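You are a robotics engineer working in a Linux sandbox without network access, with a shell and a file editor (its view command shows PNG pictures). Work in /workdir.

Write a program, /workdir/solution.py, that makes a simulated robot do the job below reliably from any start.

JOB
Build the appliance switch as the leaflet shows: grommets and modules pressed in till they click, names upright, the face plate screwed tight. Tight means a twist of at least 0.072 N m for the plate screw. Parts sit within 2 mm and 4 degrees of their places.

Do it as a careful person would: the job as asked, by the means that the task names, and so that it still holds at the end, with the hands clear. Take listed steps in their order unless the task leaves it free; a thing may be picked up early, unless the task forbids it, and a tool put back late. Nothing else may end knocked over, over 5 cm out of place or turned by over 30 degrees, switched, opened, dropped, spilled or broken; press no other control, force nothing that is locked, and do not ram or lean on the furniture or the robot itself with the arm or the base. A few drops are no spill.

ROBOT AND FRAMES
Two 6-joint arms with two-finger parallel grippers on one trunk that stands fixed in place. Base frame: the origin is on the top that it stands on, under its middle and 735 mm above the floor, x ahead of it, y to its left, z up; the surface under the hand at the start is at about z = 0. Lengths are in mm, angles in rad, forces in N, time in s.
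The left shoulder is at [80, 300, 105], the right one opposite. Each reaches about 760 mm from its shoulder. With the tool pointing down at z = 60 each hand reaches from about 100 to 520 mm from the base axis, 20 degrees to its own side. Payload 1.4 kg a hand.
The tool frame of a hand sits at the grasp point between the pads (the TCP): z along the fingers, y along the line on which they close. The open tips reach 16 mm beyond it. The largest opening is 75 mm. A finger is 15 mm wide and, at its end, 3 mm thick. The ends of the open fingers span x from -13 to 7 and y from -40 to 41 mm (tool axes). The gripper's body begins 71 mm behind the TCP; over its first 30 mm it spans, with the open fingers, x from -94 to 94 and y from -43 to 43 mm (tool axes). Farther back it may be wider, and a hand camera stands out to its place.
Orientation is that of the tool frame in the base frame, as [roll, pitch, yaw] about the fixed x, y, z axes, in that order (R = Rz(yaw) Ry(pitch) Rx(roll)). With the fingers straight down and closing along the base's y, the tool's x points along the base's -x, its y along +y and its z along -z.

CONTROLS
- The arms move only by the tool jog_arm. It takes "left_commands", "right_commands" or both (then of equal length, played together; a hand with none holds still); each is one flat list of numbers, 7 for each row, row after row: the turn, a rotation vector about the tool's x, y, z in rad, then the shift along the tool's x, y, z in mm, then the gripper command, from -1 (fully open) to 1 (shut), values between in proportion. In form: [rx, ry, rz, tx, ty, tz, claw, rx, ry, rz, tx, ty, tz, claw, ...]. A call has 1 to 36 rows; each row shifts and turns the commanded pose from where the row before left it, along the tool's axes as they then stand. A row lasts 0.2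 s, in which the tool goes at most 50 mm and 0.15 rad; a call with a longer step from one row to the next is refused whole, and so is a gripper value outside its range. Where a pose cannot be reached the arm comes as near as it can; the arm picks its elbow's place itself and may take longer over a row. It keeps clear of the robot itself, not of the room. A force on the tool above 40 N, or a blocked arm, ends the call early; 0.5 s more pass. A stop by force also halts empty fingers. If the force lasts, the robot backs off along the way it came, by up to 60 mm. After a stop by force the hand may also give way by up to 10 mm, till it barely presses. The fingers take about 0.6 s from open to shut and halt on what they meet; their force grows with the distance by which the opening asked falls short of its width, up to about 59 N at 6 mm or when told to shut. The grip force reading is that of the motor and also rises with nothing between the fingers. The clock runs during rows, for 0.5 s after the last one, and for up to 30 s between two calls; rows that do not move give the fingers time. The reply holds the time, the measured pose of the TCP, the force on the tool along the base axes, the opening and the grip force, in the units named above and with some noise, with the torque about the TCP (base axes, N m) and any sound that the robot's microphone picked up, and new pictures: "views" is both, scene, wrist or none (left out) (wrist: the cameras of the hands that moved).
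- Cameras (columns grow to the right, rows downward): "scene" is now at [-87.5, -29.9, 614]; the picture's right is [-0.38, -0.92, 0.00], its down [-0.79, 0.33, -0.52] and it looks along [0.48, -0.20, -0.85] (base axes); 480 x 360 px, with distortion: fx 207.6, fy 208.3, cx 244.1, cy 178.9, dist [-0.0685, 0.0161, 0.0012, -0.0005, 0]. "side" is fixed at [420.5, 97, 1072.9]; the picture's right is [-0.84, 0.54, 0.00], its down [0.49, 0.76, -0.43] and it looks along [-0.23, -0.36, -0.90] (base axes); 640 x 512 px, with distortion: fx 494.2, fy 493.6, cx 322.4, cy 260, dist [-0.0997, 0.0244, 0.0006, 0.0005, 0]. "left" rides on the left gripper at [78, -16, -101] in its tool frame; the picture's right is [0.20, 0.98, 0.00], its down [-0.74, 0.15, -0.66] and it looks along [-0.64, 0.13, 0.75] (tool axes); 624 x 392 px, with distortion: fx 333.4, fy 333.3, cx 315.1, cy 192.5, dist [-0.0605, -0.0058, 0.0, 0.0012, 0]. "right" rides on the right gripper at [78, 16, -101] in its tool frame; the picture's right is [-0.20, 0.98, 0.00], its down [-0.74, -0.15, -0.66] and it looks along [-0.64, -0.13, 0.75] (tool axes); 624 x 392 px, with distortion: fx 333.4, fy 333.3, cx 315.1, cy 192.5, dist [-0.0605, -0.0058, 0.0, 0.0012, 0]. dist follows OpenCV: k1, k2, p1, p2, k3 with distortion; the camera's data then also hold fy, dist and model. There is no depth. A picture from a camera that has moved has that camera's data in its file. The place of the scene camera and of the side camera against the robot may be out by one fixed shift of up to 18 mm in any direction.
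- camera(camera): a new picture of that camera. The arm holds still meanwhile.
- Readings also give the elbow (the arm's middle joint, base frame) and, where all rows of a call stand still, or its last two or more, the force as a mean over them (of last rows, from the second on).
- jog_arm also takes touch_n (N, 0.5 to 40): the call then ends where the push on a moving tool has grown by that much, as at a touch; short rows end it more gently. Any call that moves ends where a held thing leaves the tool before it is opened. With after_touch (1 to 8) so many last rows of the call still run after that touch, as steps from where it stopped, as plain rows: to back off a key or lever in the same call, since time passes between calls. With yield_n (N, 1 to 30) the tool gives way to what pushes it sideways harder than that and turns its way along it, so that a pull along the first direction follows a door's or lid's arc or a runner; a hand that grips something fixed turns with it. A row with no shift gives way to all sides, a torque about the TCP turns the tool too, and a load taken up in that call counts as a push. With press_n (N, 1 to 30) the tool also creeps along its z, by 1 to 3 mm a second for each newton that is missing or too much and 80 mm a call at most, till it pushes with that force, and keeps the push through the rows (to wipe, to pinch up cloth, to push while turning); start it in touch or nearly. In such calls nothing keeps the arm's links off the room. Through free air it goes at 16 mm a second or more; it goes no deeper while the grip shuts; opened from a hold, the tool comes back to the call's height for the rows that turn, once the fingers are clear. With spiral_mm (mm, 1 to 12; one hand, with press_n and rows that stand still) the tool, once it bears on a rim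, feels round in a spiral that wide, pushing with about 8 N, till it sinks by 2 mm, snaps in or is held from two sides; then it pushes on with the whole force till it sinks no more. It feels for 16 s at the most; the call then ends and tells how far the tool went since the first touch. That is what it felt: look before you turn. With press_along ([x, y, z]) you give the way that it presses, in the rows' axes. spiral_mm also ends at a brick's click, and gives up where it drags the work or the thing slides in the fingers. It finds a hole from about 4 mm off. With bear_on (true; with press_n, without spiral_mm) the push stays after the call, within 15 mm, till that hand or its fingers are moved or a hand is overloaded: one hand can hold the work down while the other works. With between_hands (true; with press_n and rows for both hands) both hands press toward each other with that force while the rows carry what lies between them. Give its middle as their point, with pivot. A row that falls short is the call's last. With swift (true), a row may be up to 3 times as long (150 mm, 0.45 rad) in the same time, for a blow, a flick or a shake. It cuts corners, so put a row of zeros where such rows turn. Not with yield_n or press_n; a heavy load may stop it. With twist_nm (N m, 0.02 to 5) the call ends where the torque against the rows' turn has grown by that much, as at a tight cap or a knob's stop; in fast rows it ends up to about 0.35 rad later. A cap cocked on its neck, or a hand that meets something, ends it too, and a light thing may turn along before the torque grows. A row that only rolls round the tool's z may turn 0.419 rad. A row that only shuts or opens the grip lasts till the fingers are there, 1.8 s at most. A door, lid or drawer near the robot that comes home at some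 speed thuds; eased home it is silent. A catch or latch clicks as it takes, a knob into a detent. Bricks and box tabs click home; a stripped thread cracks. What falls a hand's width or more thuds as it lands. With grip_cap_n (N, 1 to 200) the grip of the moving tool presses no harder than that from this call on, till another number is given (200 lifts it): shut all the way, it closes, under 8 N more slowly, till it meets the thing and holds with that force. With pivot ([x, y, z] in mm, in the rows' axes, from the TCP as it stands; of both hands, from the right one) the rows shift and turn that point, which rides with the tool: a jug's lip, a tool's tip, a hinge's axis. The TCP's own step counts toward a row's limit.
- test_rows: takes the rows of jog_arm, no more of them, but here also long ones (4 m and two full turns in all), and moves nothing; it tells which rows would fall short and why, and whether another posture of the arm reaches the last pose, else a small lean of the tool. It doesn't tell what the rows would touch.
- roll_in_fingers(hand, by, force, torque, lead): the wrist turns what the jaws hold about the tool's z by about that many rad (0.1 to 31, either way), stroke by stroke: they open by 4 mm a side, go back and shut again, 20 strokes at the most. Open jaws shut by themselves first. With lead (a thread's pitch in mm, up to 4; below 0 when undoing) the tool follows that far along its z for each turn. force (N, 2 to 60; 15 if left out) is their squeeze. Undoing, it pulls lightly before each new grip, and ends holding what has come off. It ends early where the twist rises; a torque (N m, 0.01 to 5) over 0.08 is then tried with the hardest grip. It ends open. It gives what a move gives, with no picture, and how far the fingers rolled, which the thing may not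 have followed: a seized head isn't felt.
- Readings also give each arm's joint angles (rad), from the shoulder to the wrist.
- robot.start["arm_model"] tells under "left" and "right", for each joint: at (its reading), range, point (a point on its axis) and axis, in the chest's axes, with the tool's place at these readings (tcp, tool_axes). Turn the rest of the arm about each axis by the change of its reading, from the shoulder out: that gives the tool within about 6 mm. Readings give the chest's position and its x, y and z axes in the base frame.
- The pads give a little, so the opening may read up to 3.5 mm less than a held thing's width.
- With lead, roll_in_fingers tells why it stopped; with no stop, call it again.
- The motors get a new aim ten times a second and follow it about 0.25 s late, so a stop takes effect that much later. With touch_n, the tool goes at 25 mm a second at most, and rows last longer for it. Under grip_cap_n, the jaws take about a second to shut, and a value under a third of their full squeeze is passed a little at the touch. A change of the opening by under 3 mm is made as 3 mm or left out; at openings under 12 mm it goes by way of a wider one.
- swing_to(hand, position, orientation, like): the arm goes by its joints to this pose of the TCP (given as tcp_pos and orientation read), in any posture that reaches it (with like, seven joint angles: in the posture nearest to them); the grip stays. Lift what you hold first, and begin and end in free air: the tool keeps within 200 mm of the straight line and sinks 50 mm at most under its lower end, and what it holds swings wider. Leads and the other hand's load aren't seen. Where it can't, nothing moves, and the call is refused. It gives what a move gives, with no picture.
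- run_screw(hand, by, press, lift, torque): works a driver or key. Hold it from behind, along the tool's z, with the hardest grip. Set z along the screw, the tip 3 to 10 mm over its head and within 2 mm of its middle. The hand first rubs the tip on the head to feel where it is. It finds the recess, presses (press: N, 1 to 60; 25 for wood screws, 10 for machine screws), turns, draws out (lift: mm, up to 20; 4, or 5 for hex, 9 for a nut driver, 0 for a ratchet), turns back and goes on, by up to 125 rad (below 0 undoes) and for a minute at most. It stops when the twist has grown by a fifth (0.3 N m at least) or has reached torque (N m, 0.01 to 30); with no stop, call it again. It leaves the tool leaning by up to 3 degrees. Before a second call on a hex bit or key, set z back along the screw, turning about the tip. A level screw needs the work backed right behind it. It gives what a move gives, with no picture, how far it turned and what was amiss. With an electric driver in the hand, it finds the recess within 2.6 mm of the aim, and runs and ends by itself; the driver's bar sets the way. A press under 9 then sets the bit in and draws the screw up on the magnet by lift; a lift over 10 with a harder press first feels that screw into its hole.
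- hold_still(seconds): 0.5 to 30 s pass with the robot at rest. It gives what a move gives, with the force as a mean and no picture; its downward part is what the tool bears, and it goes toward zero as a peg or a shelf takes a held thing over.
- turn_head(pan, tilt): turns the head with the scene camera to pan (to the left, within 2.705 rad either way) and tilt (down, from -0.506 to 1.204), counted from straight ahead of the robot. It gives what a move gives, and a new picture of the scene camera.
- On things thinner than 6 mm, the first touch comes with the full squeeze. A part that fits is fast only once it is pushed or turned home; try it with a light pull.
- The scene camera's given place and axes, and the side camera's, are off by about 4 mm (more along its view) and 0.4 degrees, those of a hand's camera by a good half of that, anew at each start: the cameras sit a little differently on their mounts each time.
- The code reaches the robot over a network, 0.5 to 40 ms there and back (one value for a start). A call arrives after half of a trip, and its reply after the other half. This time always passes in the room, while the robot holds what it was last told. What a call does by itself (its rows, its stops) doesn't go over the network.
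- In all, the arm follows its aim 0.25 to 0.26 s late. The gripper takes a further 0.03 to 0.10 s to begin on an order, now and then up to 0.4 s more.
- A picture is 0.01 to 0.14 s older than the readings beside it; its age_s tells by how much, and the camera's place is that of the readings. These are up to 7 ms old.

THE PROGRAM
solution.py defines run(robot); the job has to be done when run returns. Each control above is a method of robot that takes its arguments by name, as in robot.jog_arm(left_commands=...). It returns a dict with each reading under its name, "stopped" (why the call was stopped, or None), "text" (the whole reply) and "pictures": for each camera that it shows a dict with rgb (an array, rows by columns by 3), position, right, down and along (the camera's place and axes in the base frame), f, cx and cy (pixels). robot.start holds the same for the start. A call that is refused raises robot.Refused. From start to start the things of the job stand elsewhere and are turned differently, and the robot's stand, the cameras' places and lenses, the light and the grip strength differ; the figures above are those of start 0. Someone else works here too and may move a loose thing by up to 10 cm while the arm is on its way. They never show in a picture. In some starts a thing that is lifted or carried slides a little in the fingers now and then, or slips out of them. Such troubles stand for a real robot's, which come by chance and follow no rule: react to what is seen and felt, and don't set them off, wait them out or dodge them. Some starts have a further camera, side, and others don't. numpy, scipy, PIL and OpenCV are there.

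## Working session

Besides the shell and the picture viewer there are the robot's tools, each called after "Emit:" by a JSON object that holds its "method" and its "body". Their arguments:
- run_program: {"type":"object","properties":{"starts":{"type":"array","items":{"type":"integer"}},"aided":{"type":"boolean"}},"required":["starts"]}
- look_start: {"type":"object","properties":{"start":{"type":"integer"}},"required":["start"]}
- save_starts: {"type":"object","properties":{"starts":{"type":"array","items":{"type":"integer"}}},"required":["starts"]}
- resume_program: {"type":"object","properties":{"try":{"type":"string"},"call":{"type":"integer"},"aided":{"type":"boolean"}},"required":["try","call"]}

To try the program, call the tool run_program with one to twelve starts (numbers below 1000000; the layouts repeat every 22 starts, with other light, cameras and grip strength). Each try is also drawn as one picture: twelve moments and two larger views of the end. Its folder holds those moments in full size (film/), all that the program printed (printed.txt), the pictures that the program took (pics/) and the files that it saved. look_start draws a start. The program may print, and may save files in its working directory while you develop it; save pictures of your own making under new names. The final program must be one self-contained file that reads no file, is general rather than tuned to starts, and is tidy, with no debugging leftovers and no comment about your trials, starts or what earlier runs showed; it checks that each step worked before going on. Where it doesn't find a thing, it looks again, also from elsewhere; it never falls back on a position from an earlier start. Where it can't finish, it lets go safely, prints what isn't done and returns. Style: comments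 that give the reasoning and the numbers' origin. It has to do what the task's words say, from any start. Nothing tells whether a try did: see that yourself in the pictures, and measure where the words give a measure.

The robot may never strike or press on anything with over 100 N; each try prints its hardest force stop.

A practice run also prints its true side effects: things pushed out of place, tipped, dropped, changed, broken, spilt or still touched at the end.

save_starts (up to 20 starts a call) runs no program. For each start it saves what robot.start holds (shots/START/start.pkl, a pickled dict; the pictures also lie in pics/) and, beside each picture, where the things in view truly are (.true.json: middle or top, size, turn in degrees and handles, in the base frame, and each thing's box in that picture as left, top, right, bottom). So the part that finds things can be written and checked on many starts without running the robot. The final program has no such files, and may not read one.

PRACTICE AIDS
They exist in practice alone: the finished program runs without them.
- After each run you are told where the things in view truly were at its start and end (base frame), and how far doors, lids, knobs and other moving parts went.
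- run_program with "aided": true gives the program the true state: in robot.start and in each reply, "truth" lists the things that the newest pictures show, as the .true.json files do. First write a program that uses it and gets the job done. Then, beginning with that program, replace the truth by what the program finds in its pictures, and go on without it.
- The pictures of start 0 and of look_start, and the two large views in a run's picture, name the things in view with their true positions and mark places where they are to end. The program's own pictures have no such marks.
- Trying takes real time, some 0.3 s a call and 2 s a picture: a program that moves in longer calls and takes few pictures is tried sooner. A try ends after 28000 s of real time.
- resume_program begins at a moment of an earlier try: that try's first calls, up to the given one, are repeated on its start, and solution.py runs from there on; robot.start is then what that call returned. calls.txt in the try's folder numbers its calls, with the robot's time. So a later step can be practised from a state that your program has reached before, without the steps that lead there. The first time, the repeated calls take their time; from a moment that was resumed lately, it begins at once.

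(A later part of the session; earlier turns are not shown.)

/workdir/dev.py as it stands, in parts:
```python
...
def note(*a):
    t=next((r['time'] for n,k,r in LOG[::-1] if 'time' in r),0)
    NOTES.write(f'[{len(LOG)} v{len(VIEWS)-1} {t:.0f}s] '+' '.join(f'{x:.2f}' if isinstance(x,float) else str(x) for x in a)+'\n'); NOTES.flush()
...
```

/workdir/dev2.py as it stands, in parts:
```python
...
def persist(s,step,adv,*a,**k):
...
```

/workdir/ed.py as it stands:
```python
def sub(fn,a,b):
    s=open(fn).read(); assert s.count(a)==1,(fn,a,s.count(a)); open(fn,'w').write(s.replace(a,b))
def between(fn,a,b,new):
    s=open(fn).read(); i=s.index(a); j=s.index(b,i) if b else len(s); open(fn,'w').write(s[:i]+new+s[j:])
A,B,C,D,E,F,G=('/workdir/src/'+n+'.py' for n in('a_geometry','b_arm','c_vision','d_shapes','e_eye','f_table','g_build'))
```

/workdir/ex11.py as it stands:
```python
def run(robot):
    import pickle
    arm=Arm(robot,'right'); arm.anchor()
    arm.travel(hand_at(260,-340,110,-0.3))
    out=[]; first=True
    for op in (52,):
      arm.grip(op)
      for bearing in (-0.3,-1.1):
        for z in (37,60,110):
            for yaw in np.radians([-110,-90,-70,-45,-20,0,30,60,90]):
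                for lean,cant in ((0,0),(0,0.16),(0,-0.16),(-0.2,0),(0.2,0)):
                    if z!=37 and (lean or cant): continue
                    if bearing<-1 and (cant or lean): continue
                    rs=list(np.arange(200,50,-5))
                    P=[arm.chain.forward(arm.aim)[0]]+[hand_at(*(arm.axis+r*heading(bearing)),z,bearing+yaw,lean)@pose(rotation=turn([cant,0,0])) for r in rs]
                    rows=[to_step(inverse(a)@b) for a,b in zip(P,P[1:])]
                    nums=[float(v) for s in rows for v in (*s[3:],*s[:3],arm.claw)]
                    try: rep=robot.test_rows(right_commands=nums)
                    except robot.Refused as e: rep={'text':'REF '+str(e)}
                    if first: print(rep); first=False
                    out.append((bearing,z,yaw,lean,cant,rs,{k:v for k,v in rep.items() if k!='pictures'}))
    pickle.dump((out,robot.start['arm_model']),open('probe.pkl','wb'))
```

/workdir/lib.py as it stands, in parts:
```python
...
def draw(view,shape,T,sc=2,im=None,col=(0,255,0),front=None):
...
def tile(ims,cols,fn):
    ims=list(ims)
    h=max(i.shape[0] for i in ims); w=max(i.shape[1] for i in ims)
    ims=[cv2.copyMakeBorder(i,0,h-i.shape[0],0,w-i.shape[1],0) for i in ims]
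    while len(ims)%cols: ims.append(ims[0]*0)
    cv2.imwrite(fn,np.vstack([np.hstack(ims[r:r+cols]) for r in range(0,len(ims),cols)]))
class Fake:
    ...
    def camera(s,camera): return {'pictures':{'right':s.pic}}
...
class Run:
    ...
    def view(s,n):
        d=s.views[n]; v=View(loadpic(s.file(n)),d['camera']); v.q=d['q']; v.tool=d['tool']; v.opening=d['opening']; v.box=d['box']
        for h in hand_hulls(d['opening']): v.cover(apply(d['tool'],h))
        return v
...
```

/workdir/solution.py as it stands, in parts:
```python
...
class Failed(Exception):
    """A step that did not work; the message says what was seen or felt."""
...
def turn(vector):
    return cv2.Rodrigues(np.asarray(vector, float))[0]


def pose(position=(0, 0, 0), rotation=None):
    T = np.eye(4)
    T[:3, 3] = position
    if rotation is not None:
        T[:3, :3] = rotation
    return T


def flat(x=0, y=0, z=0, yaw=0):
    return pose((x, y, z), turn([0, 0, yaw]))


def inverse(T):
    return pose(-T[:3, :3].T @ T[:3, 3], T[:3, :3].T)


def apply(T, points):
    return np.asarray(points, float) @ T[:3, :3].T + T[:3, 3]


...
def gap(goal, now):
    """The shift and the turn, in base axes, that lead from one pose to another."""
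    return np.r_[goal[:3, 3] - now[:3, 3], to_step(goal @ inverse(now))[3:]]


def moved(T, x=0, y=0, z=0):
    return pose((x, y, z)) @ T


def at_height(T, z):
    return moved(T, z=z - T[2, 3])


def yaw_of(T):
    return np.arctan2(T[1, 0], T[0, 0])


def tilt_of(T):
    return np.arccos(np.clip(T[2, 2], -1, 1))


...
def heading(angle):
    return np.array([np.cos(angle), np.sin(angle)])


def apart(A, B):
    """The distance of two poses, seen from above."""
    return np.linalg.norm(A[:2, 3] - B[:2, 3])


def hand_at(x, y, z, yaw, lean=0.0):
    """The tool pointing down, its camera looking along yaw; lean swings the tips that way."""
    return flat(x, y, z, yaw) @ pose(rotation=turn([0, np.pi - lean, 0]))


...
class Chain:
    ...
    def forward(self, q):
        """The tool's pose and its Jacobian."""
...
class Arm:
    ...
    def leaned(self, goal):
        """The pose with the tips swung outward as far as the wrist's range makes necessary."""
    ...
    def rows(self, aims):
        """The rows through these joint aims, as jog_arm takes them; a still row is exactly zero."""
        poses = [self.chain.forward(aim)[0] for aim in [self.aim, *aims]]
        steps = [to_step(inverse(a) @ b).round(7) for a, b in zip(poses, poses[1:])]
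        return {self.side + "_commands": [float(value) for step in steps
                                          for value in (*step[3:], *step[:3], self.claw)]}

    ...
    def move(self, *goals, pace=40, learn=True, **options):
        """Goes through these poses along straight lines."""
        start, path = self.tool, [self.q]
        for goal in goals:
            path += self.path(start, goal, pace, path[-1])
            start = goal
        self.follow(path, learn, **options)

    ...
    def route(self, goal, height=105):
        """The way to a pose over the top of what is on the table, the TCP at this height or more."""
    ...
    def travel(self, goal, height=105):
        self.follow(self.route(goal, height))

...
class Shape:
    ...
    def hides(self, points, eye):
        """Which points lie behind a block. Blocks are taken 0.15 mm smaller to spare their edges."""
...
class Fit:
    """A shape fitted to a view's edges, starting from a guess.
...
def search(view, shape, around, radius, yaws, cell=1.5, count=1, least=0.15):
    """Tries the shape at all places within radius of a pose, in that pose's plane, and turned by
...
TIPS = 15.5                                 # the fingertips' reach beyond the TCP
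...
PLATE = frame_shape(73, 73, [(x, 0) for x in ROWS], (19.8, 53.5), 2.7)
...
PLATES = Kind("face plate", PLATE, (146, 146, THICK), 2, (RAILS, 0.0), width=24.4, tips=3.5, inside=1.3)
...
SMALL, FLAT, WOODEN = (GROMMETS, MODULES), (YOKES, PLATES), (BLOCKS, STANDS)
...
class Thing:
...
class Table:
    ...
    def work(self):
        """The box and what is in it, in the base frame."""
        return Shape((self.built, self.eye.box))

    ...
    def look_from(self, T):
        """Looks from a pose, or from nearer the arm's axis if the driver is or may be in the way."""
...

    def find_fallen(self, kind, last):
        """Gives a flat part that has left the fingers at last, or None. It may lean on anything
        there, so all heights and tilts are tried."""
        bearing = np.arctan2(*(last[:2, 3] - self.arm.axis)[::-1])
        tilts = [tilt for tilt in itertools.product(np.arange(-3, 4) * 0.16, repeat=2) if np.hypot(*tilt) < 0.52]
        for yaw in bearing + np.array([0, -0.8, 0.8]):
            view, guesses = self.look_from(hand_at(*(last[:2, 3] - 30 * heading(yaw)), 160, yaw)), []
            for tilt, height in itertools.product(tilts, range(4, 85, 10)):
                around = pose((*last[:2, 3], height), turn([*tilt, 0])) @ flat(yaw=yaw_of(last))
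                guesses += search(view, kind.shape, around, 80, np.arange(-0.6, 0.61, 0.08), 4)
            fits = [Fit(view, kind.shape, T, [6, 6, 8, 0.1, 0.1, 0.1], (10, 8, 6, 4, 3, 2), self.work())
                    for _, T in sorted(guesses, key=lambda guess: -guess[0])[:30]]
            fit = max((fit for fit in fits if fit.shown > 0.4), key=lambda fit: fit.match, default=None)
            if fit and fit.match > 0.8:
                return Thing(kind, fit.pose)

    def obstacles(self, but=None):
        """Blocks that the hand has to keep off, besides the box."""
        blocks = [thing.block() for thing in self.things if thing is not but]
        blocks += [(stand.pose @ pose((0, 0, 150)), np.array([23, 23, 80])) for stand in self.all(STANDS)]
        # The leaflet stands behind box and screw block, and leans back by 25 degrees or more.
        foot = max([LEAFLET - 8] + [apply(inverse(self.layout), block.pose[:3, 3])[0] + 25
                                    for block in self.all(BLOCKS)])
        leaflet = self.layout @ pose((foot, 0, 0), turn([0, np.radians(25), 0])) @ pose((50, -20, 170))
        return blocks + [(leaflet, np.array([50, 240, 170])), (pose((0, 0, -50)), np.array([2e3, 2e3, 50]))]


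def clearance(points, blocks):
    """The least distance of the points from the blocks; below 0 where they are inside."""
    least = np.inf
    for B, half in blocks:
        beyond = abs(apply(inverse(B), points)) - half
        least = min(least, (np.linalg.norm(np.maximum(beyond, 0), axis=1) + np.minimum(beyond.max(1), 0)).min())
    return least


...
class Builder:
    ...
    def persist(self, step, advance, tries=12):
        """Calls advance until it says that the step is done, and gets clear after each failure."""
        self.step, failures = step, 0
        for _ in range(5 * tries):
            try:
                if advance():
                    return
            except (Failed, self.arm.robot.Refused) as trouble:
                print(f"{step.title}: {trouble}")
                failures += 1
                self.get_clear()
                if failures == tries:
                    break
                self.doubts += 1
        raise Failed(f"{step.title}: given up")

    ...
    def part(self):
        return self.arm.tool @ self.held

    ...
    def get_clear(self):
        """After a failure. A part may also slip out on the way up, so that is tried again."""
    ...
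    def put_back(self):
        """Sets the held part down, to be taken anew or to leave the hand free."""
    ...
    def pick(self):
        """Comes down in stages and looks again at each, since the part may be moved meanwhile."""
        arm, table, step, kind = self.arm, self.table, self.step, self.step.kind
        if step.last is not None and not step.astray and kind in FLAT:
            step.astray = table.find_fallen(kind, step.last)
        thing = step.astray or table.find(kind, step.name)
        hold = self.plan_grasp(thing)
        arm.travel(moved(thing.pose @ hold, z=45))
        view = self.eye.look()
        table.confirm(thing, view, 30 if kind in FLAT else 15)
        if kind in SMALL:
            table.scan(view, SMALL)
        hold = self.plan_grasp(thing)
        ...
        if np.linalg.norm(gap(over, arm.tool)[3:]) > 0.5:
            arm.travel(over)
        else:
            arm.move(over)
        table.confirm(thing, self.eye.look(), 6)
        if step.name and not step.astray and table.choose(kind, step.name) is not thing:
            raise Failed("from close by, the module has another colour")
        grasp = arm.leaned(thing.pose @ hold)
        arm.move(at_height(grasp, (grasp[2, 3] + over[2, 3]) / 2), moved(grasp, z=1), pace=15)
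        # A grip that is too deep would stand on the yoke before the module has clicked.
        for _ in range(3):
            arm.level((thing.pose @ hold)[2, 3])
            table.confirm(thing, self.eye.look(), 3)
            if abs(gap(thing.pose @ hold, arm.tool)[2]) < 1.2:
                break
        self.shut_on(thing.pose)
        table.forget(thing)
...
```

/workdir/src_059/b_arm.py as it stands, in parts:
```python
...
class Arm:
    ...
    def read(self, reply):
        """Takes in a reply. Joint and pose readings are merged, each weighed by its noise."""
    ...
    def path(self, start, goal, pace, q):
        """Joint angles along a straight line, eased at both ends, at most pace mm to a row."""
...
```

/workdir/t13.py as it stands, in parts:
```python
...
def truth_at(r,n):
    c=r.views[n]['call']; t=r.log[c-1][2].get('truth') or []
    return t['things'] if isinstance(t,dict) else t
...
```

```bash
cd /workdir && cat > t115.py <<'E'
import pickle,glob,os,re,numpy as np
for d in sorted(glob.glob('runs/0[2-5]*')):
    if not os.path.exists(d+'/log.pkl') or not os.path.exists(d+'/notes.txt'): continue
    N=open(d+'/notes.txt').read()
    if 'left the tool' not in N: continue
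    L=pickle.load(open(d+'/log.pkl','rb'))['log']; step=''
    for l in N.splitlines():
        if '== ' in l: step=l.split('== ')[1].split(' call')[0]
        if 'left the tool' in l and not step.startswith(('tighten','start')):
            i=int(l[1:].split()[0]); r=L[i-1][2]
            key=step.split()[-1] if 'module' not in step else {'tap':'boiling','dishes':'dishw'}.get(step.split()[0],step.split()[0])
            seen=None
            for j in range(i-1,min(i+12,len(L))):
                t=L[j][2].get('truth') or []; t=t['things'] if isinstance(t,dict) else t
                t=[x for x in t if key in x['name'] and (key!='plate' or 'face' in x['name'])]
                if t: seen=[(x['centre'],x['yaw'],x.get('tilt')) for x in t]
            print(d[5:],step,i,l.split('stopped in ')[1][:7],r.get('right_tcp_pos'),r.get('right_opening'),r.get('heard'),seen)
E
python3 t115.py
```

```text
Traceback (most recent call last):
  File "/workdir/t115.py", line 11, in <module>
    key=step.split()[-1] if 'module' not in step else {'tap':'boiling','dishes':'dishw'}.get(step.split()[0],step.split()[0])
        ~~~~~~~~~~~~^^^^
IndexError: list index out of range
```

```bash
cd /workdir && sed -i "s/if 'left the tool' in l and not/if 'left the tool' in l and step and not/" t115.py && python3 t115.py; grep -l "shifted in the fingers\|does not show in the fingers\|has left the fingers" runs/0[45]*/printed.txt | while read f; do echo $f $(grep "shifted in the fingers\|does not show in the fingers\|has left the fingers" $f | cut -d: -f1 | sort | uniq -c); done; ls dev*.py; cat dev3.py | head -40
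```

```text
028_start42 face plate 610 row 4 ( [384.2, -85.2, 106.7] 0.0 None [([381.0, -91.0, 22.0], -89.0, 0)]
030_start48 face plate 504 row 8 ( [352.8, -111.0, 111.3] 0.0 None [([348.0, -101.0, 22.0], -82.0, 0)]
030_start50 face plate 528 row 5 ( [358.9, -294.3, 100.8] 0.0 None [([358.0, -295.0, 73.0], -91.0, 0)]
runs/045_start114/printed.txt 1 fridge module
runs/045_start123/printed.txt 1 top yoke
runs/046_start117/printed.txt 1 bottom yoke
runs/059_start143/printed.txt 1 bottom yoke
dev.py
dev2.py
dev3.py
dev4.py
dev5.py
dev6.py
dev7.py
dev8.py

# ---- test drops of flat parts
trace(Table,'find_fallen',lambda s,r,k,l:('last',l[:3,3].round(),'->',None if r is None else (r.pose[:3,3].round(),round(np.degrees(yaw_of(r.pose))),round(np.degrees(tilt_of(r.pose)))),[(x['centre'],x['yaw'],x['tilt']) for x in things(k.name)]))
_ff=Table.find_fallen
def find_fallen(s,k,l):
    n=len(VIEWS)
    try: return _ff(s,k,l)
    finally:
        for v in VIEWS[n:]: v.update(fallen=(k.name,l))
Table.find_fallen=find_fallen
RNG=[]
_co=Builder.carry_over
def carry_over(s,T):
    if not RNG: RNG.append(np.random.default_rng(int(abs(s.arm.offsets[1])*1e6)))
    st=s.step; st.drops=getattr(st,'drops',0)
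    if st.kind in FLAT and st.drops<DROPS.get(st.title,0):
        st.drops+=1
        over = at_height(s.eye.box @ T, st.entry + 14) @ inverse(s.held)
        if st.drops>1: s.arm.travel(moved(st.home @ inverse(s.held), z=60))
        path=s.arm.route(over, 85 + max(st.kind.tips, 8) + TIPS)
        P=np.array([s.arm.chain.forward(q)[0][:2,3] for q in path]); d=np.r_[0,np.cumsum(np.linalg.norm(np.diff(P,axis=0),axis=1))]
        f=RNG[0].uniform(0.1,1.0); k=int(np.searchsorted(d,f*d[-1]))
        s.arm.follow(path[:k+1]); s.arm.grip(st.kind.width+16); note('  DROP',round(f,2),s.part()[:3,3].round())
        raise Failed('test drop')
    if st.kind is PLATES and QUICK: s.put_back(); raise KeyboardInterrupt
    _co(s,T)
Builder.carry_over=carry_over
DROPS={'top yoke':1,'bottom yoke':1,'face plate':2}; QUICK=1
if QUICK:
    RIGHT_VIEWS=()
    _ls=leaflet_steps
    def leaflet_steps(): return [s for s in _ls() if s.kind in FLAT]
    _run2=run
    def run(robot):
        try: _run2(robot)
        except KeyboardInterrupt: print('quick end')Traceback (most recent call last):
  File "/workdir/t115.py", line 6, in <module>
    L=pickle.load(open(d+'/log.pkl','rb'))['log']; step=''
      ~~~~~~~~~~~^^^^^^^^^^^^^^^^^^^^^^^^^
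EOFError: Ran out of input
```

```bash
cd /workdir && sed -i "s/if not os.path.exists(d+'\/log.pkl') or/if not os.path.exists(d+'\/log.pkl') or not os.path.getsize(d+'\/log.pkl') or/" t115.py && python3 t115.py; for f in dev4.py dev5.py dev6.py dev7.py dev8.py; do echo "## $f"; head -12 $f | cut -c1-200; done; cat runs/046_start117/printed.txt | head -5 | cut -c1-200
```

```text
028_start42 face plate 610 row 4 ( [384.2, -85.2, 106.7] 0.0 None [([381.0, -91.0, 22.0], -89.0, 0)]
030_start48 face plate 504 row 8 ( [352.8, -111.0, 111.3] 0.0 None [([348.0, -101.0, 22.0], -82.0, 0)]
030_start50 face plate 528 row 5 ( [358.9, -294.3, 100.8] 0.0 None [([358.0, -295.0, 73.0], -91.0, 0)]
## dev4.py

# ---- map of the holes
def struth(s):
    T=[x for x in things('plate screw') if np.linalg.norm(np.array(x['centre'])-s.part()[:3,3])<25]
    return (T[0]['centre'],T[0]['tilt']) if T else None
def insert(s):
    arm,step=s.arm,s.step
    s.feel_plate()
    for sx,sy in ((0,0),(.5,0),(-.5,0),(1,0),(-1,0),(0,.5),(0,-.5),(0,1),(0,-1),(1.5,0),(-1.5,0),(0,0)):
        foot=s.held[:3,3]
        step.shift=np.array([sx,sy],float); step.rims=(0,)
        entry=s.line_up()
## dev5.py

# ---- how much twist the pads give
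_t=Builder.tighten
def tighten(s):
    _t(s); arm,step=s.arm,s.step
    hole=arm.tool[:2,3]; first=1.3
    def over(yaw,h): return hand_at(*hole,68+TIPS+h,yaw)
    def yaw():
        T=[x for x in things('plate screw') if np.linalg.norm(np.array(x['centre'][:2])-hole)<20]; return T[0]['yaw'] if T else None
    for h,tw in [(h,tw) for h in (1,1.8,0.4) for tw in (.08,.11,.14,.18,.24)]:
        arm.anchor(); arm.move(at_height(arm.tool,over(first,9)[2,3]),over(first+.2,9),over(first,7),over(first,h+1.5)); arm.level(over(first,h)[2,3],.4); arm.grip(0)
        q=arm.q[5]; y=yaw(); z=arm.tool[2,3]-TIPS; o=arm.opening; why=''
## dev6.py

# ---- rub experiment
def enter(self, entry, depth):
    arm, step, foot = self.arm, self.step, self.held[:3, 3]
    arm.sink(self.part()[2, 3] - entry[2, 3] + depth + step.kind.inside + 2.5, foot)
    entry = self.see_entry(touching=True)
    off = gap(self.part(), entry)
    if off[2] < -step.kind.inside and np.linalg.norm(off[3:5]) < 0.035:
        note('in at once'); 
    else:
        start = self.part(); rest = arm.aim.copy()
        note('lag', (arm.aim-arm.q-arm.sag)*1e3)
## dev7.py

# ---- experiment: many strokes on seated screws
EXP=[]
_st=Builder.screw_tight
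def screw_tight(s):
    try: _st(s)
    finally:
        print('experiment'); note('== experiment')
        _print=builtins.print
        try: experiment(s)
        finally: pickle.dump(EXP,open('exp.pkl','wb'))
def experiment(s):
## dev8.py

import pickle,time
np.set_printoptions(suppress=True,precision=1,linewidth=200)
def run(robot):
    RUN,CALL,MODE=open('/workdir/exp.txt').read().split(); CALL=int(CALL)
    d=pickle.load(open(f'/workdir/runs/{RUN}/log.pkl','rb')); m=[m for m in d['moves'] if m[0]<=CALL][-1]
    robot.start={**d['log'][m[0]-1][2],**robot.start,'arm_model':d['start']['arm_model']}
    arm=Arm(robot,'right'); arm.aim,arm.sag,arm.claw=m[3],m[5],1.0
    def show(tag):
        t=arm.reply.get('truth') or []; t=t['things'] if isinstance(t,dict) else t
        print(tag,arm.tool[:3,3],arm.reply['right_ft_force'],arm.opening,((arm.aim-arm.q-arm.sag)*1e3).round(),[(x['centre'],x['tilt']) for x in t if x['name'].startswith('plate screw')])
    show('start')
bottom yoke: the yoke has shifted in the fingers
hood module: it is not home yet
hood module: from close by, the module lies the other way round
hood module: it is not home yet
hood module: from close by, the module lies the other way roundTraceback (most recent call last):
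  File "/workdir/t115.py", line 6, in <module>
    L=pickle.load(open(d+'/log.pkl','rb'))['log']; step=''
      ~~~~~~~~~~~^^^^^^^^^^^^^^^^^^^^^^^^^
EOFError: Ran out of input
```

```bash
cd /workdir && python3 - <<'E'
s=open('t115.py').read()
s=s.replace("    L=pickle.load(open(d+'/log.pkl','rb'))['log']; step=''","    try: L=pickle.load(open(d+'/log.pkl','rb'))['log']; step=''\n    except Exception: continue")
open('t115.py','w').write(s)
E
python3 t115.py; python3 - <<'E'
import sys; sys.argv=['x']
exec(open('/workdir/t13.py').read().split("NM=")[0])
r=Run('runs/045_start123')
tile([draw(r.view(n),None,None,1) for n in (81,82,83,84,85,86)],2,'v/a.png')
for n in (82,83,84,85): print([ {k:v for k,v in x.items() if k!='box'} for x in truth_at(r,n) if 'hob' in x['name']])
E
```

```text
028_start42 face plate 610 row 4 ( [384.2, -85.2, 106.7] 0.0 None [([381.0, -91.0, 22.0], -89.0, 0)]
030_start48 face plate 504 row 8 ( [352.8, -111.0, 111.3] 0.0 None [([348.0, -101.0, 22.0], -82.0, 0)]
030_start50 face plate 528 row 5 ( [358.9, -294.3, 100.8] 0.0 None [([358.0, -295.0, 73.0], -91.0, 0)]
034_start73 face plate 518 row 9 ( [356.9, -298.6, 97.0] 0.0 None [([355.0, -297.0, 69.0], -90.0, 4)]
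034_start81 face plate 468 row 15  [353.9, -284.5, 110.7] 0.0 None [([356.0, -247.0, 68.0], -89.0, 10)]
037_start93 face plate 800 row 6 ( [353.3, -296.7, 99.7] 0.0 None [([356.0, -293.0, 72.0], -90.0, 5)]
039_start97 face plate 602 row 7 ( [315.4, -131.4, 113.5] 0.0 None [([335.0, -110.0, 45.0], -85.0, 1)]
039_start97 face plate 682 row 17  [397.1, -72.6, 113.2] 0.0 None [([376.0, -77.0, 46.0], -84.0, 0)]
045_start108 experiment 1196 row 5 ( [357.6, -241.0, 87.8] 0.0 None None
045_start108 experiment 1197 row 5 ( [357.5, -241.2, 87.8] 22.0 None None
045_start108 experiment 1275 row 6 ( [355.0, -243.4, 87.2] 0.0 None None
045_start108 experiment 1276 row 6 ( [354.9, -243.3, 87.2] 22.0 None None
045_start108 experiment 1409 row 8 ( [357.3, -362.4, 87.8] 0.0 None None
045_start108 experiment 1410 row 8 ( [357.4, -362.2, 87.8] 22.0 None None
045_start108 experiment 1423 row 6 ( [357.8, -363.3, 87.2] 0.0 None None
045_start108 experiment 1424 row 6 ( [357.6, -362.9, 87.2] 22.0 None None
045_start108 experiment 1437 row 5 ( [358.7, -363.4, 89.2] 0.0 None None
045_start108 experiment 1438 row 5 ( [358.6, -363.4, 89.2] 22.0 None None
045_start108 experiment 1453 row 1 ( [360.1, -363.6, 89.3] 0.0 None None
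045_start108 experiment 1454 row 1 ( [360.0, -363.6, 89.3] 22.0 None None
045_start108 experiment 1495 row 5 ( [354.5, -363.3, 88.8] 0.0 None None
045_start108 experiment 1496 row 5 ( [354.6, -363.3, 88.8] 22.0 None None
045_start108 experiment 1531 row 4 ( [359.0, -363.8, 90.6] 0.0 None None
045_start108 experiment 1532 row 4 ( [358.9, -363.8, 90.6] 22.0 None None
045_start108 experiment 1539 row 8 ( [354.9, -364.1, 86.9] 0.0 None None
045_start108 experiment 1540 row 8 ( [355.0, -363.9, 86.8] 22.0 None None
045_start110 face plate 450 row 5 ( [358.1, -296.4, 99.6] 0.0 None [([355.0, -295.0, 64.0], -90.0, 0)]
045_start110 experiment 982 row 4 ( [350.8, -233.8, 89.5] 0.0 None None
045_start110 experiment 983 row 4 ( [350.8, -233.6, 89.5] 22.1 None None
045_start110 experiment 1010 row 1 ( [351.5, -235.0, 89.9] 0.0 None None
045_start110 experiment 1011 row 1 ( [351.3, -234.8, 89.8] 22.1 None None
045_start110 experiment 1139 row 4 ( [350.4, -235.7, 91.2] 0.0 None None
045_start110 experiment 1140 row 4 ( [350.4, -235.5, 91.2] 22.1 None None
045_start110 experiment 1181 row 3 ( [353.4, -234.3, 91.0] 0.0 None None
045_start110 experiment 1182 row 3 ( [353.3, -233.9, 91.0] 22.1 None None
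045_start110 experiment 1250 row 3 ( [351.5, -355.6, 90.8] 0.0 None None
045_start110 experiment 1251 row 3 ( [351.6, -355.5, 90.7] 22.1 None None
045_start110 experiment 1263 row 13  [350.1, -355.0, 89.1] 0.0 None None
045_start110 experiment 1264 row 13  [349.9, -354.5, 89.2] 22.1 None None
045_start110 experiment 1302 row 3 ( [352.5, -355.4, 90.3] 0.0 None None
045_start110 experiment 1303 row 3 ( [352.3, -355.5, 90.4] 22.1 None None
045_start110 experiment 1406 row 6 ( [347.4, -354.6, 88.4] 0.0 None None
045_start110 experiment 1407 row 6 ( [347.4, -354.5, 88.3] 22.1 None None
045_start110 experiment 1447 row 3 ( [352.1, -355.9, 91.9] 0.0 None None
045_start110 experiment 1448 row 3 ( [352.1, -355.8, 92.0] 22.1 None None
045_start111 experiment 1181 row 4 ( [351.3, -234.4, 88.6] 0.0 None None
045_start111 experiment 1182 row 4 ( [351.3, -234.2, 88.6] 22.0 None None
045_start111 experiment 1221 row 4 ( [350.9, -235.4, 86.7] 0.0 None None
045_start111 experiment 1222 row 4 ( [351.2, -235.4, 86.7] 22.0 None None
045_start111 experiment 1337 row 1 ( [352.6, -234.6, 89.6] 0.0 None None
045_start111 experiment 1338 row 1 ( [352.6, -234.5, 89.6] 22.0 None None
045_start111 experiment 1354 row 4 ( [349.9, -234.8, 88.5] 0.0 None None
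045_start111 experiment 1355 row 4 ( [349.8, -234.8, 88.7] 22.0 None None
045_start111 experiment 1405 row 8 ( [350.6, -235.5, 87.3] 0.0 None None
045_start111 experiment 1406 row 8 ( [350.3, -235.2, 87.4] 22.0 None None
045_start111 experiment 1445 row 5 ( [352.3, -353.8, 86.6] 0.0 None None
045_start111 experiment 1446 row 5 ( [352.3, -353.7, 86.5] 22.0 None None
045_start111 experiment 1460 row 3 ( [351.2, -355.4, 88.5] 0.0 None None
045_start111 experiment 1461 row 3 ( [351.0, -355.1, 88.4] 22.0 None None
045_start111 experiment 1468 row 4 ( [350.8, -354.5, 86.8] 0.0 None None
045_start111 experiment 1469 row 4 ( [351.0, -354.3, 86.8] 22.0 None None
045_start111 experiment 1500 row 6 ( [351.8, -355.9, 87.4] 0.0 None None
045_start111 experiment 1501 row 6 ( [351.7, -355.8, 87.4] 22.0 None None
045_start111 experiment 1662 row 4 ( [351.4, -355.4, 87.3] 0.0 None None
045_start111 experiment 1663 row 4 ( [351.3, -355.2, 87.3] 22.0 None None
045_start111 experiment 1674 row 1 ( [350.8, -354.6, 90.6] 0.0 None None
045_start111 experiment 1675 row 1 ( [350.9, -354.5, 90.6] 22.0 None None
045_start111 experiment 1703 row 4 ( [350.5, -356.7, 87.2] 0.0 None None
045_start111 experiment 1704 row 4 ( [350.6, -356.6, 87.2] 22.0 None None
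045_start111 experiment 1755 row 5 ( [351.2, -354.3, 86.6] 0.0 None None
045_start111 experiment 1756 row 5 ( [351.2, -354.1, 86.6] 22.0 None None
045_start114 experiment 1083 row 3 ( [350.2, -300.5, 93.0] 0.0 None None
045_start114 experiment 1084 row 3 ( [350.2, -300.3, 93.0] 21.9 None None
045_start114 experiment 1108 row 8 ( [344.7, -304.6, 89.9] 0.0 None None
045_start114 experiment 1109 row 8 ( [344.8, -304.4, 89.9] 21.9 None None
045_start114 experiment 1284 row 4 ( [347.3, -302.1, 90.7] 0.0 None None
045_start114 experiment 1285 row 4 ( [347.1, -302.1, 90.8] 21.9 None None
045_start115 experiment 1092 row 6 ( [351.0, -231.7, 89.8] 0.0 None None
045_start115 experiment 1093 row 6 ( [351.2, -232.1, 90.0] 22.1 None None
045_start115 experiment 1464 row 4 ( [350.5, -354.8, 87.2] 0.0 None None
045_start115 experiment 1465 row 4 ( [350.4, -354.4, 87.2] 22.1 None None
045_start115 experiment 1571 row 4 ( [348.6, -354.0, 87.5] 0.0 None None
045_start115 experiment 1572 row 4 ( [348.4, -353.9, 87.5] 22.1 None None
045_start115 experiment 1590 row 4 ( [348.4, -354.2, 88.4] 0.0 None None
045_start115 experiment 1591 row 4 ( [348.5, -354.1, 88.4] 22.1 None None
045_start117 experiment 1375 row 3 ( [352.9, -236.2, 89.6] 0.0 None None
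045_start117 experiment 1376 row 3 ( [352.9, -236.0, 89.6] 22.1 None None
045_start117 experiment 1418 row 4 ( [353.1, -237.0, 90.8] 0.0 None None
045_start117 experiment 1419 row 4 ( [353.1, -236.8, 90.8] 22.1 None None
045_start117 experiment 1433 row 1 ( [351.5, -236.6, 88.4] 0.0 None None
045_start117 experiment 1434 row 1 ( [351.2, -236.6, 88.6] 22.1 None None
045_start117 experiment 1471 row 4 ( [354.6, -235.8, 88.8] 0.0 None None
045_start117 experiment 1472 row 4 ( [354.6, -235.6, 88.8] 22.1 None None
045_start117 experiment 1570 row 12  [351.8, -353.5, 88.1] 0.0 None None
045_start117 experiment 1571 row 12  [351.7, -353.2, 88.1] 22.1 None None
045_start117 experiment 1631 row 8 ( [350.0, -355.2, 88.4] 0.0 None None
045_start117 experiment 1632 row 8 ( [349.9, -355.0, 88.5] 22.1 None None
045_start117 experiment 1647 row 1 ( [352.2, -355.2, 90.2] 0.0 None None
045_start117 experiment 1648 row 1 ( [352.1, -355.2, 90.3] 22.1 None None
045_start117 experiment 1863 row 4 ( [350.6, -354.7, 88.4] 0.0 None None
045_start117 experiment 1864 row 4 ( [350.7, -354.5, 88.4] 22.1 None None
045_start117 experiment 1934 row 6 ( [351.7, -353.8, 88.0] 0.0 None None
045_start117 experiment 1935 row 6 ( [351.7, -353.8, 88.0] 22.1 None None
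045_start120 experiment 1233 row 4 ( [352.1, -232.4, 90.0] 0.0 None None
045_start120 experiment 1234 row 4 ( [351.8, -232.1, 90.3] 21.9 None None
045_start120 experiment 1284 row 4 ( [350.9, -232.4, 89.1] 0.0 None None
045_start120 experiment 1285 row 4 ( [350.9, -232.2, 89.3] 21.9 None None
045_start120 experiment 1435 row 3 ( [353.4, -355.6, 90.3] 0.0 None None
045_start120 experiment 1436 row 3 ( [353.5, -355.5, 90.3] 21.9 None None
045_start120 experiment 1445 row 5 ( [352.5, -356.3, 87.4] 0.0 None None
045_start120 experiment 1446 row 5 ( [352.5, -356.1, 87.4] 21.9 None None
045_start120 experiment 1468 row 4 ( [352.1, -355.6, 88.3] 0.0 None None
045_start120 experiment 1469 row 4 ( [352.1, -355.5, 88.3] 21.9 None None
045_start120 experiment 1481 row 4 ( [353.2, -356.3, 88.2] 0.0 None None
045_start120 experiment 1482 row 4 ( [353.3, -355.9, 88.1] 21.9 None None
045_start120 experiment 1528 row 4 ( [352.2, -355.2, 88.1] 0.0 None None
045_start120 experiment 1529 row 4 ( [352.0, -354.8, 88.2] 21.9 None None
045_start120 experiment 1535 row 3 ( [353.8, -356.2, 89.5] 0.0 None None
045_start120 experiment 1536 row 3 ( [353.9, -356.0, 89.5] 21.9 None None
045_start121 experiment 1356 row 6 ( [354.3, -351.5, 89.2] 0.0 None None
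045_start121 experiment 1357 row 6 ( [354.2, -351.8, 89.2] 21.9 None None
045_start121 experiment 1606 row 3 ( [353.7, -352.0, 88.0] 0.0 None None
045_start121 experiment 1607 row 3 ( [353.8, -351.8, 88.0] 21.9 None None
045_start122 experiment 1406 row 1 ( [357.4, -352.6, 90.5] 0.0 None None
045_start122 experiment 1407 row 1 ( [357.4, -352.4, 90.5] 22.0 None None
045_start123 hob module 292 row 4 ( [137.1, -523.6, 73.3] 0.0 None [([172.0, -561.0, 12.0], -68.0, 86)]
046_start110 top yoke 121 row 4 ( [224.6, -67.4, 65.7] 0.0 None [([147.0, -56.0, 22.0], -100.0, 0), ([225.0, -66.0, 22.0], -100.0, 0)]
046_start114 face plate 526 row 8 ( [354.4, -294.9, 100.8] 0.0 None [([355.0, -295.0, 64.0], -90.0, 0)]
053_start117 face plate 589 row 15  [357.0, -288.4, 109.2] 0.0 None [([359.0, -256.0, 99.0], -91.0, 1)]
053_start128 bottom yoke 170 row 5 ( [219.4, -121.3, 111.4] 0.0 None [([190.0, -94.0, 23.0], -86.0, 0), ([387.0, -295.0, 52.0], -90.0, 0)]
053_start135 face plate 493 row 7 ( [353.6, -294.8, 102.2] 0.0 None [([355.0, -294.0, 64.0], -90.0, 0)]
053_start138 bottom yoke 151 row 4 ( [168.5, -59.4, 65.4] 0.0 None [([169.0, -63.0, 22.0], -93.0, 0), ([387.0, -295.0, 52.0], -90.0, 0)]
059_start143 face plate 539 row 15  [360.7, -277.7, 106.9] 0.0 None [([362.0, -198.0, 46.0], -90.0, 36)]
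059_start149 face plate 561 row 10  [351.8, -299.1, 97.9] 0.0 None [([355.0, -295.0, 69.0], -90.0, 4)]
059_start149 face plate 618 row 4 ( [352.7, -296.6, 101.2] 0.0 None [([354.0, -295.0, 64.0], 90.0, 0)]
[{'name': 'hob switch module', 'centre': [172.0, -561.0, 12.0], 'size': [24.0, 38.0, 35.0], 'yaw': -68.0, 'tilt': 86, 'foot_top_z': [-1.0, 26.0]}]
[{'name': 'hob switch module', 'centre': [172.0, -561.0, 12.0], 'size': [24.0, 38.0, 35.0], 'yaw': -68.0, 'tilt': 86, 'foot_top_z': [-1.0, 26.0]}]
[{'name': 'hob switch module', 'centre': [172.0, -561.0, 12.0], 'size': [24.0, 38.0, 35.0], 'yaw': -68.0, 'tilt': 86, 'foot_top_z': [-1.0, 26.0]}]
[{'name': 'hob switch module', 'centre': [172.0, -561.0, 12.0], 'size': [24.0, 38.0, 35.0], 'yaw': -68.0, 'tilt': 86, 'foot_top_z': [-1.0, 26.0]}]
```

View /workdir/v/a.png

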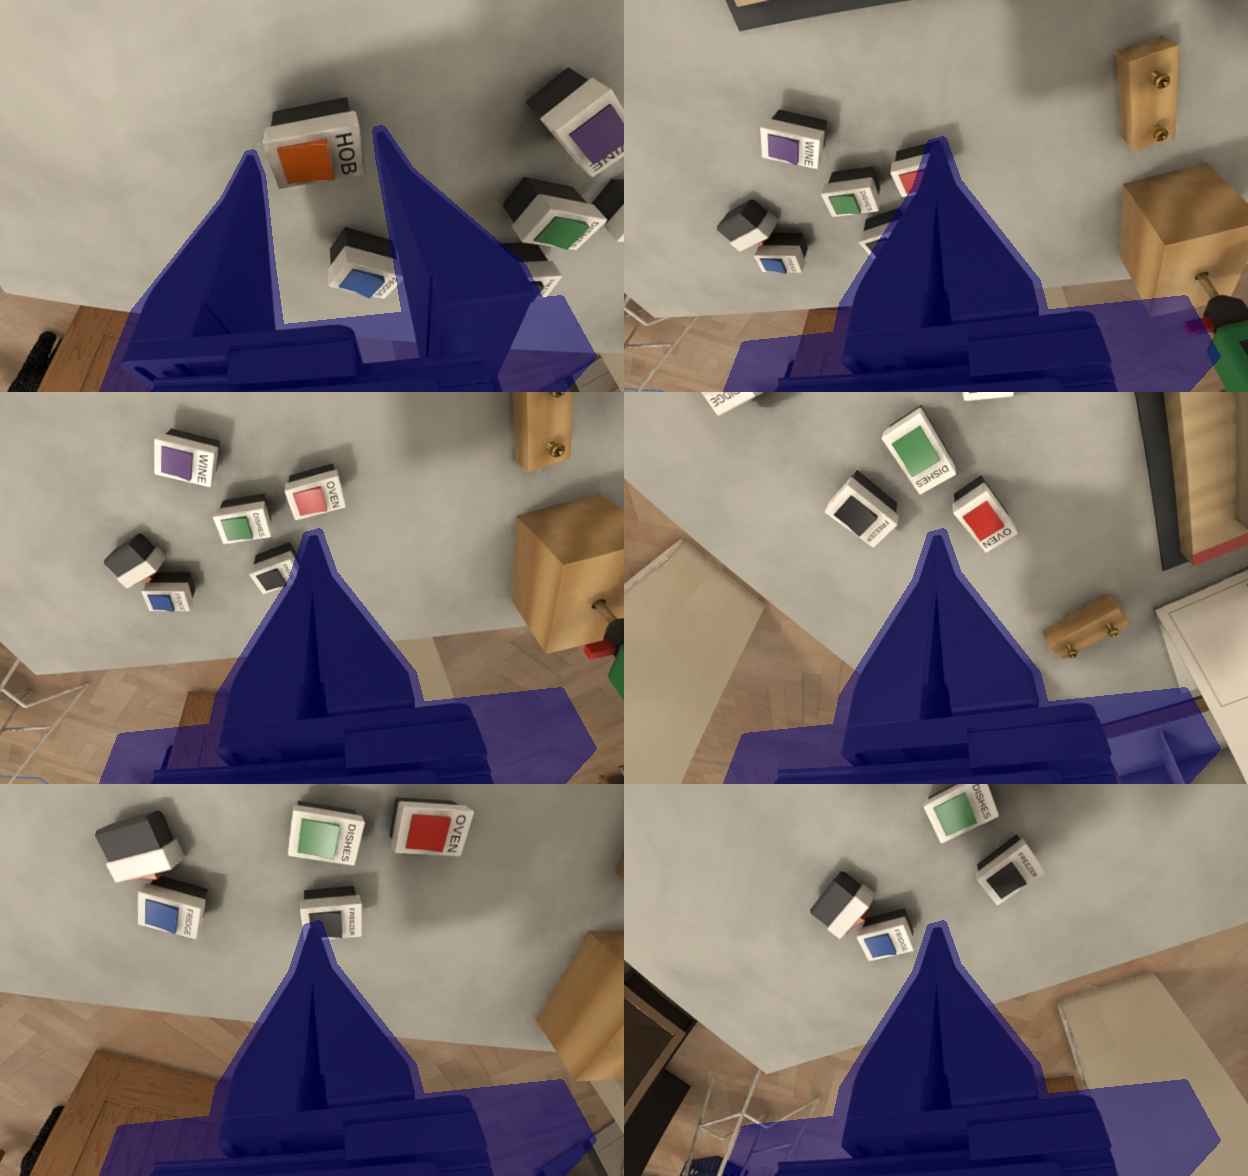

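```bash
cd /workdir && python3 - <<'E'
from ed import *
sub(G,"arm.move(at_height(grasp, (grasp[2, 3] + over[2, 3]) / 2), moved(grasp, z=1), pace=15)","arm.move(arm.leaned(at_height(grasp, (grasp[2, 3] + over[2, 3]) / 2)), moved(grasp, z=1), pace=15)")
sub(G,"table.find_fallen(kind, step.last)","table.find_fallen(kind, step.last, step.home)")
between(F,"    def find_fallen(self","    def obstacles(",'''    def find_fallen(self, kind, last, home):
        """Gives a flat part that has left the fingers on its way from home to last, or None.
        The hand stops late and the part slides off the box, so it may lie some way back."""
        back = moved(last, *gap(home, last)[:2] * 70 / max(apart(home, last), 70))
        for T, aside in itertools.product((last, back), (0, -0.8, 0.8)):
            yaw = np.arctan2(*(T[:2, 3] - self.arm.axis)[::-1]) + aside
            view = self.look_from(hand_at(*(T[:2, 3] - 30 * heading(yaw)), 160, yaw))
            fit = fit_leaning(view, kind.shape, T, self.work())
            if fit and fit.match > 0.8:
                return Thing(kind, fit.pose)

''')
sub(F,"def clearance(points, blocks):",'''def fit_leaning(view, shape, near, work):
    """Fits a flat part that may lean on anything, by trying all heights and tilts up to 50 degrees."""
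    guesses = []
    for *tilt, height in itertools.product(*[np.arange(-5, 6) * 0.16] * 2, range(4, 85, 10)):
        around = pose((*near[:2, 3], height), turn([*tilt, 0])) @ flat(yaw=yaw_of(near))
        if tilt_of(around) < 0.87 and apply(around, shape.points)[:, 2].min() > -10:
            guesses += search(view, shape, around, 80, np.arange(-0.6, 0.61, 0.08), 4)
    # The box's edges mimic a frame's, but mostly of one that would lie inside it.
    guesses = [T for _, T in sorted(guesses, key=lambda guess: -guess[0])
               if work.hides(apply(T, shape.points), view.camera[:3, 3]).mean() < 0.3]
    fits = [Fit(view, shape, T, [6, 6, 8, 0.1, 0.1, 0.1], (10, 8, 6, 4, 3, 2), work) for T in guesses[:80]]
    return max((fit for fit in fits if fit.shown > 0.4), key=lambda fit: fit.match, default=None)


def clearance(points, blocks):''')
s=open('dev2.py').read()
s=s.replace("lambda s,r,k,l:('last'","lambda s,r,k,l,h:('last'")
open('dev2.py','w').write(s)
E
cat > dev9.py <<'E'

# ---- test drops of flat parts, in motion
_fl=fit_leaning
def fit_leaning(view,shape,near,work):
    r=_fl(view,shape,near,work); VIEWS[-1].update(fallen=(shape is PLATE,near),work=work)
    note('  leaning',None if r is None else (round(float(r.match),2),round(float(r.shown),2),r.pose[:3,3].round().tolist(),round(np.degrees(tilt_of(r.pose))))); return r
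RNG=[]
_co=Builder.carry_over
def carry_over(s,T):
    if not RNG: RNG.append(np.random.default_rng(int(abs(s.arm.offsets[1])*1e6)))
    st,arm=s.step,s.arm; st.drops=getattr(st,'drops',0)
    if st.drops<DROPS.get(st.title,0):
        st.drops+=1
        over = at_height(s.eye.box @ T, st.entry + 14) @ inverse(s.held)
        if st.drops>1: arm.travel(moved(st.home @ inverse(s.held), z=60))
        path=arm.route(over, 85 + max(st.kind.tips, 8) + TIPS)
        P=np.array([arm.chain.forward(q)[0][:2,3] for q in path]); d=np.r_[0,np.cumsum(np.linalg.norm(np.diff(P,axis=0),axis=1))]
        f=RNG[0].uniform(*SHARE); k=int(np.searchsorted(d,f*d[-1]))
        aims=[q+arm.sag for q in path[1:k+3]][:36]; cmd=arm.rows(aims)['right_commands']
        for j in range(min(k+1,len(aims)-1),len(aims)): cmd[7*j+6]=1-(st.kind.width+14)/37.5
        arm.read(arm.robot.jog_arm(right_commands=cmd)); arm.aim=aims[-1]; arm.opening=0
        note('  DROP',round(f,2),s.part()[:3,3].round())
        raise Failed('test drop')
    if st.kind is PLATES and QUICK: note('RECOVERED'); s.put_back(); raise KeyboardInterrupt
    _co(s,T)
Builder.carry_over=carry_over
DROPS={'top yoke':1,'bottom yoke':1,'face plate':2}; QUICK=1; SHARE=(0.3,0.85)
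if QUICK:
    RIGHT_VIEWS=()
    _ls=leaflet_steps
    def leaflet_steps(): return [s for s in _ls() if s.kind in FLAT]
    def persist2(s,step,adv,*a):
        try: persist(s,step,adv,5)
        except Failed as e: note('GIVEN UP',str(e)); print('given up',step.title); s.get_clear()
    Builder.persist=persist2
    Builder.screw_tight=lambda s:None
    _run2=run
    def run(robot):
        try: _run2(robot)
        except KeyboardInterrupt: print('quick end')
E
rm -f resume.txt; cat src/*.py dev.py dev2.py dev9.py > solution.py; python3 -c "exec(open('/workdir/solution.py').read())"
```

```text
(no output)
```

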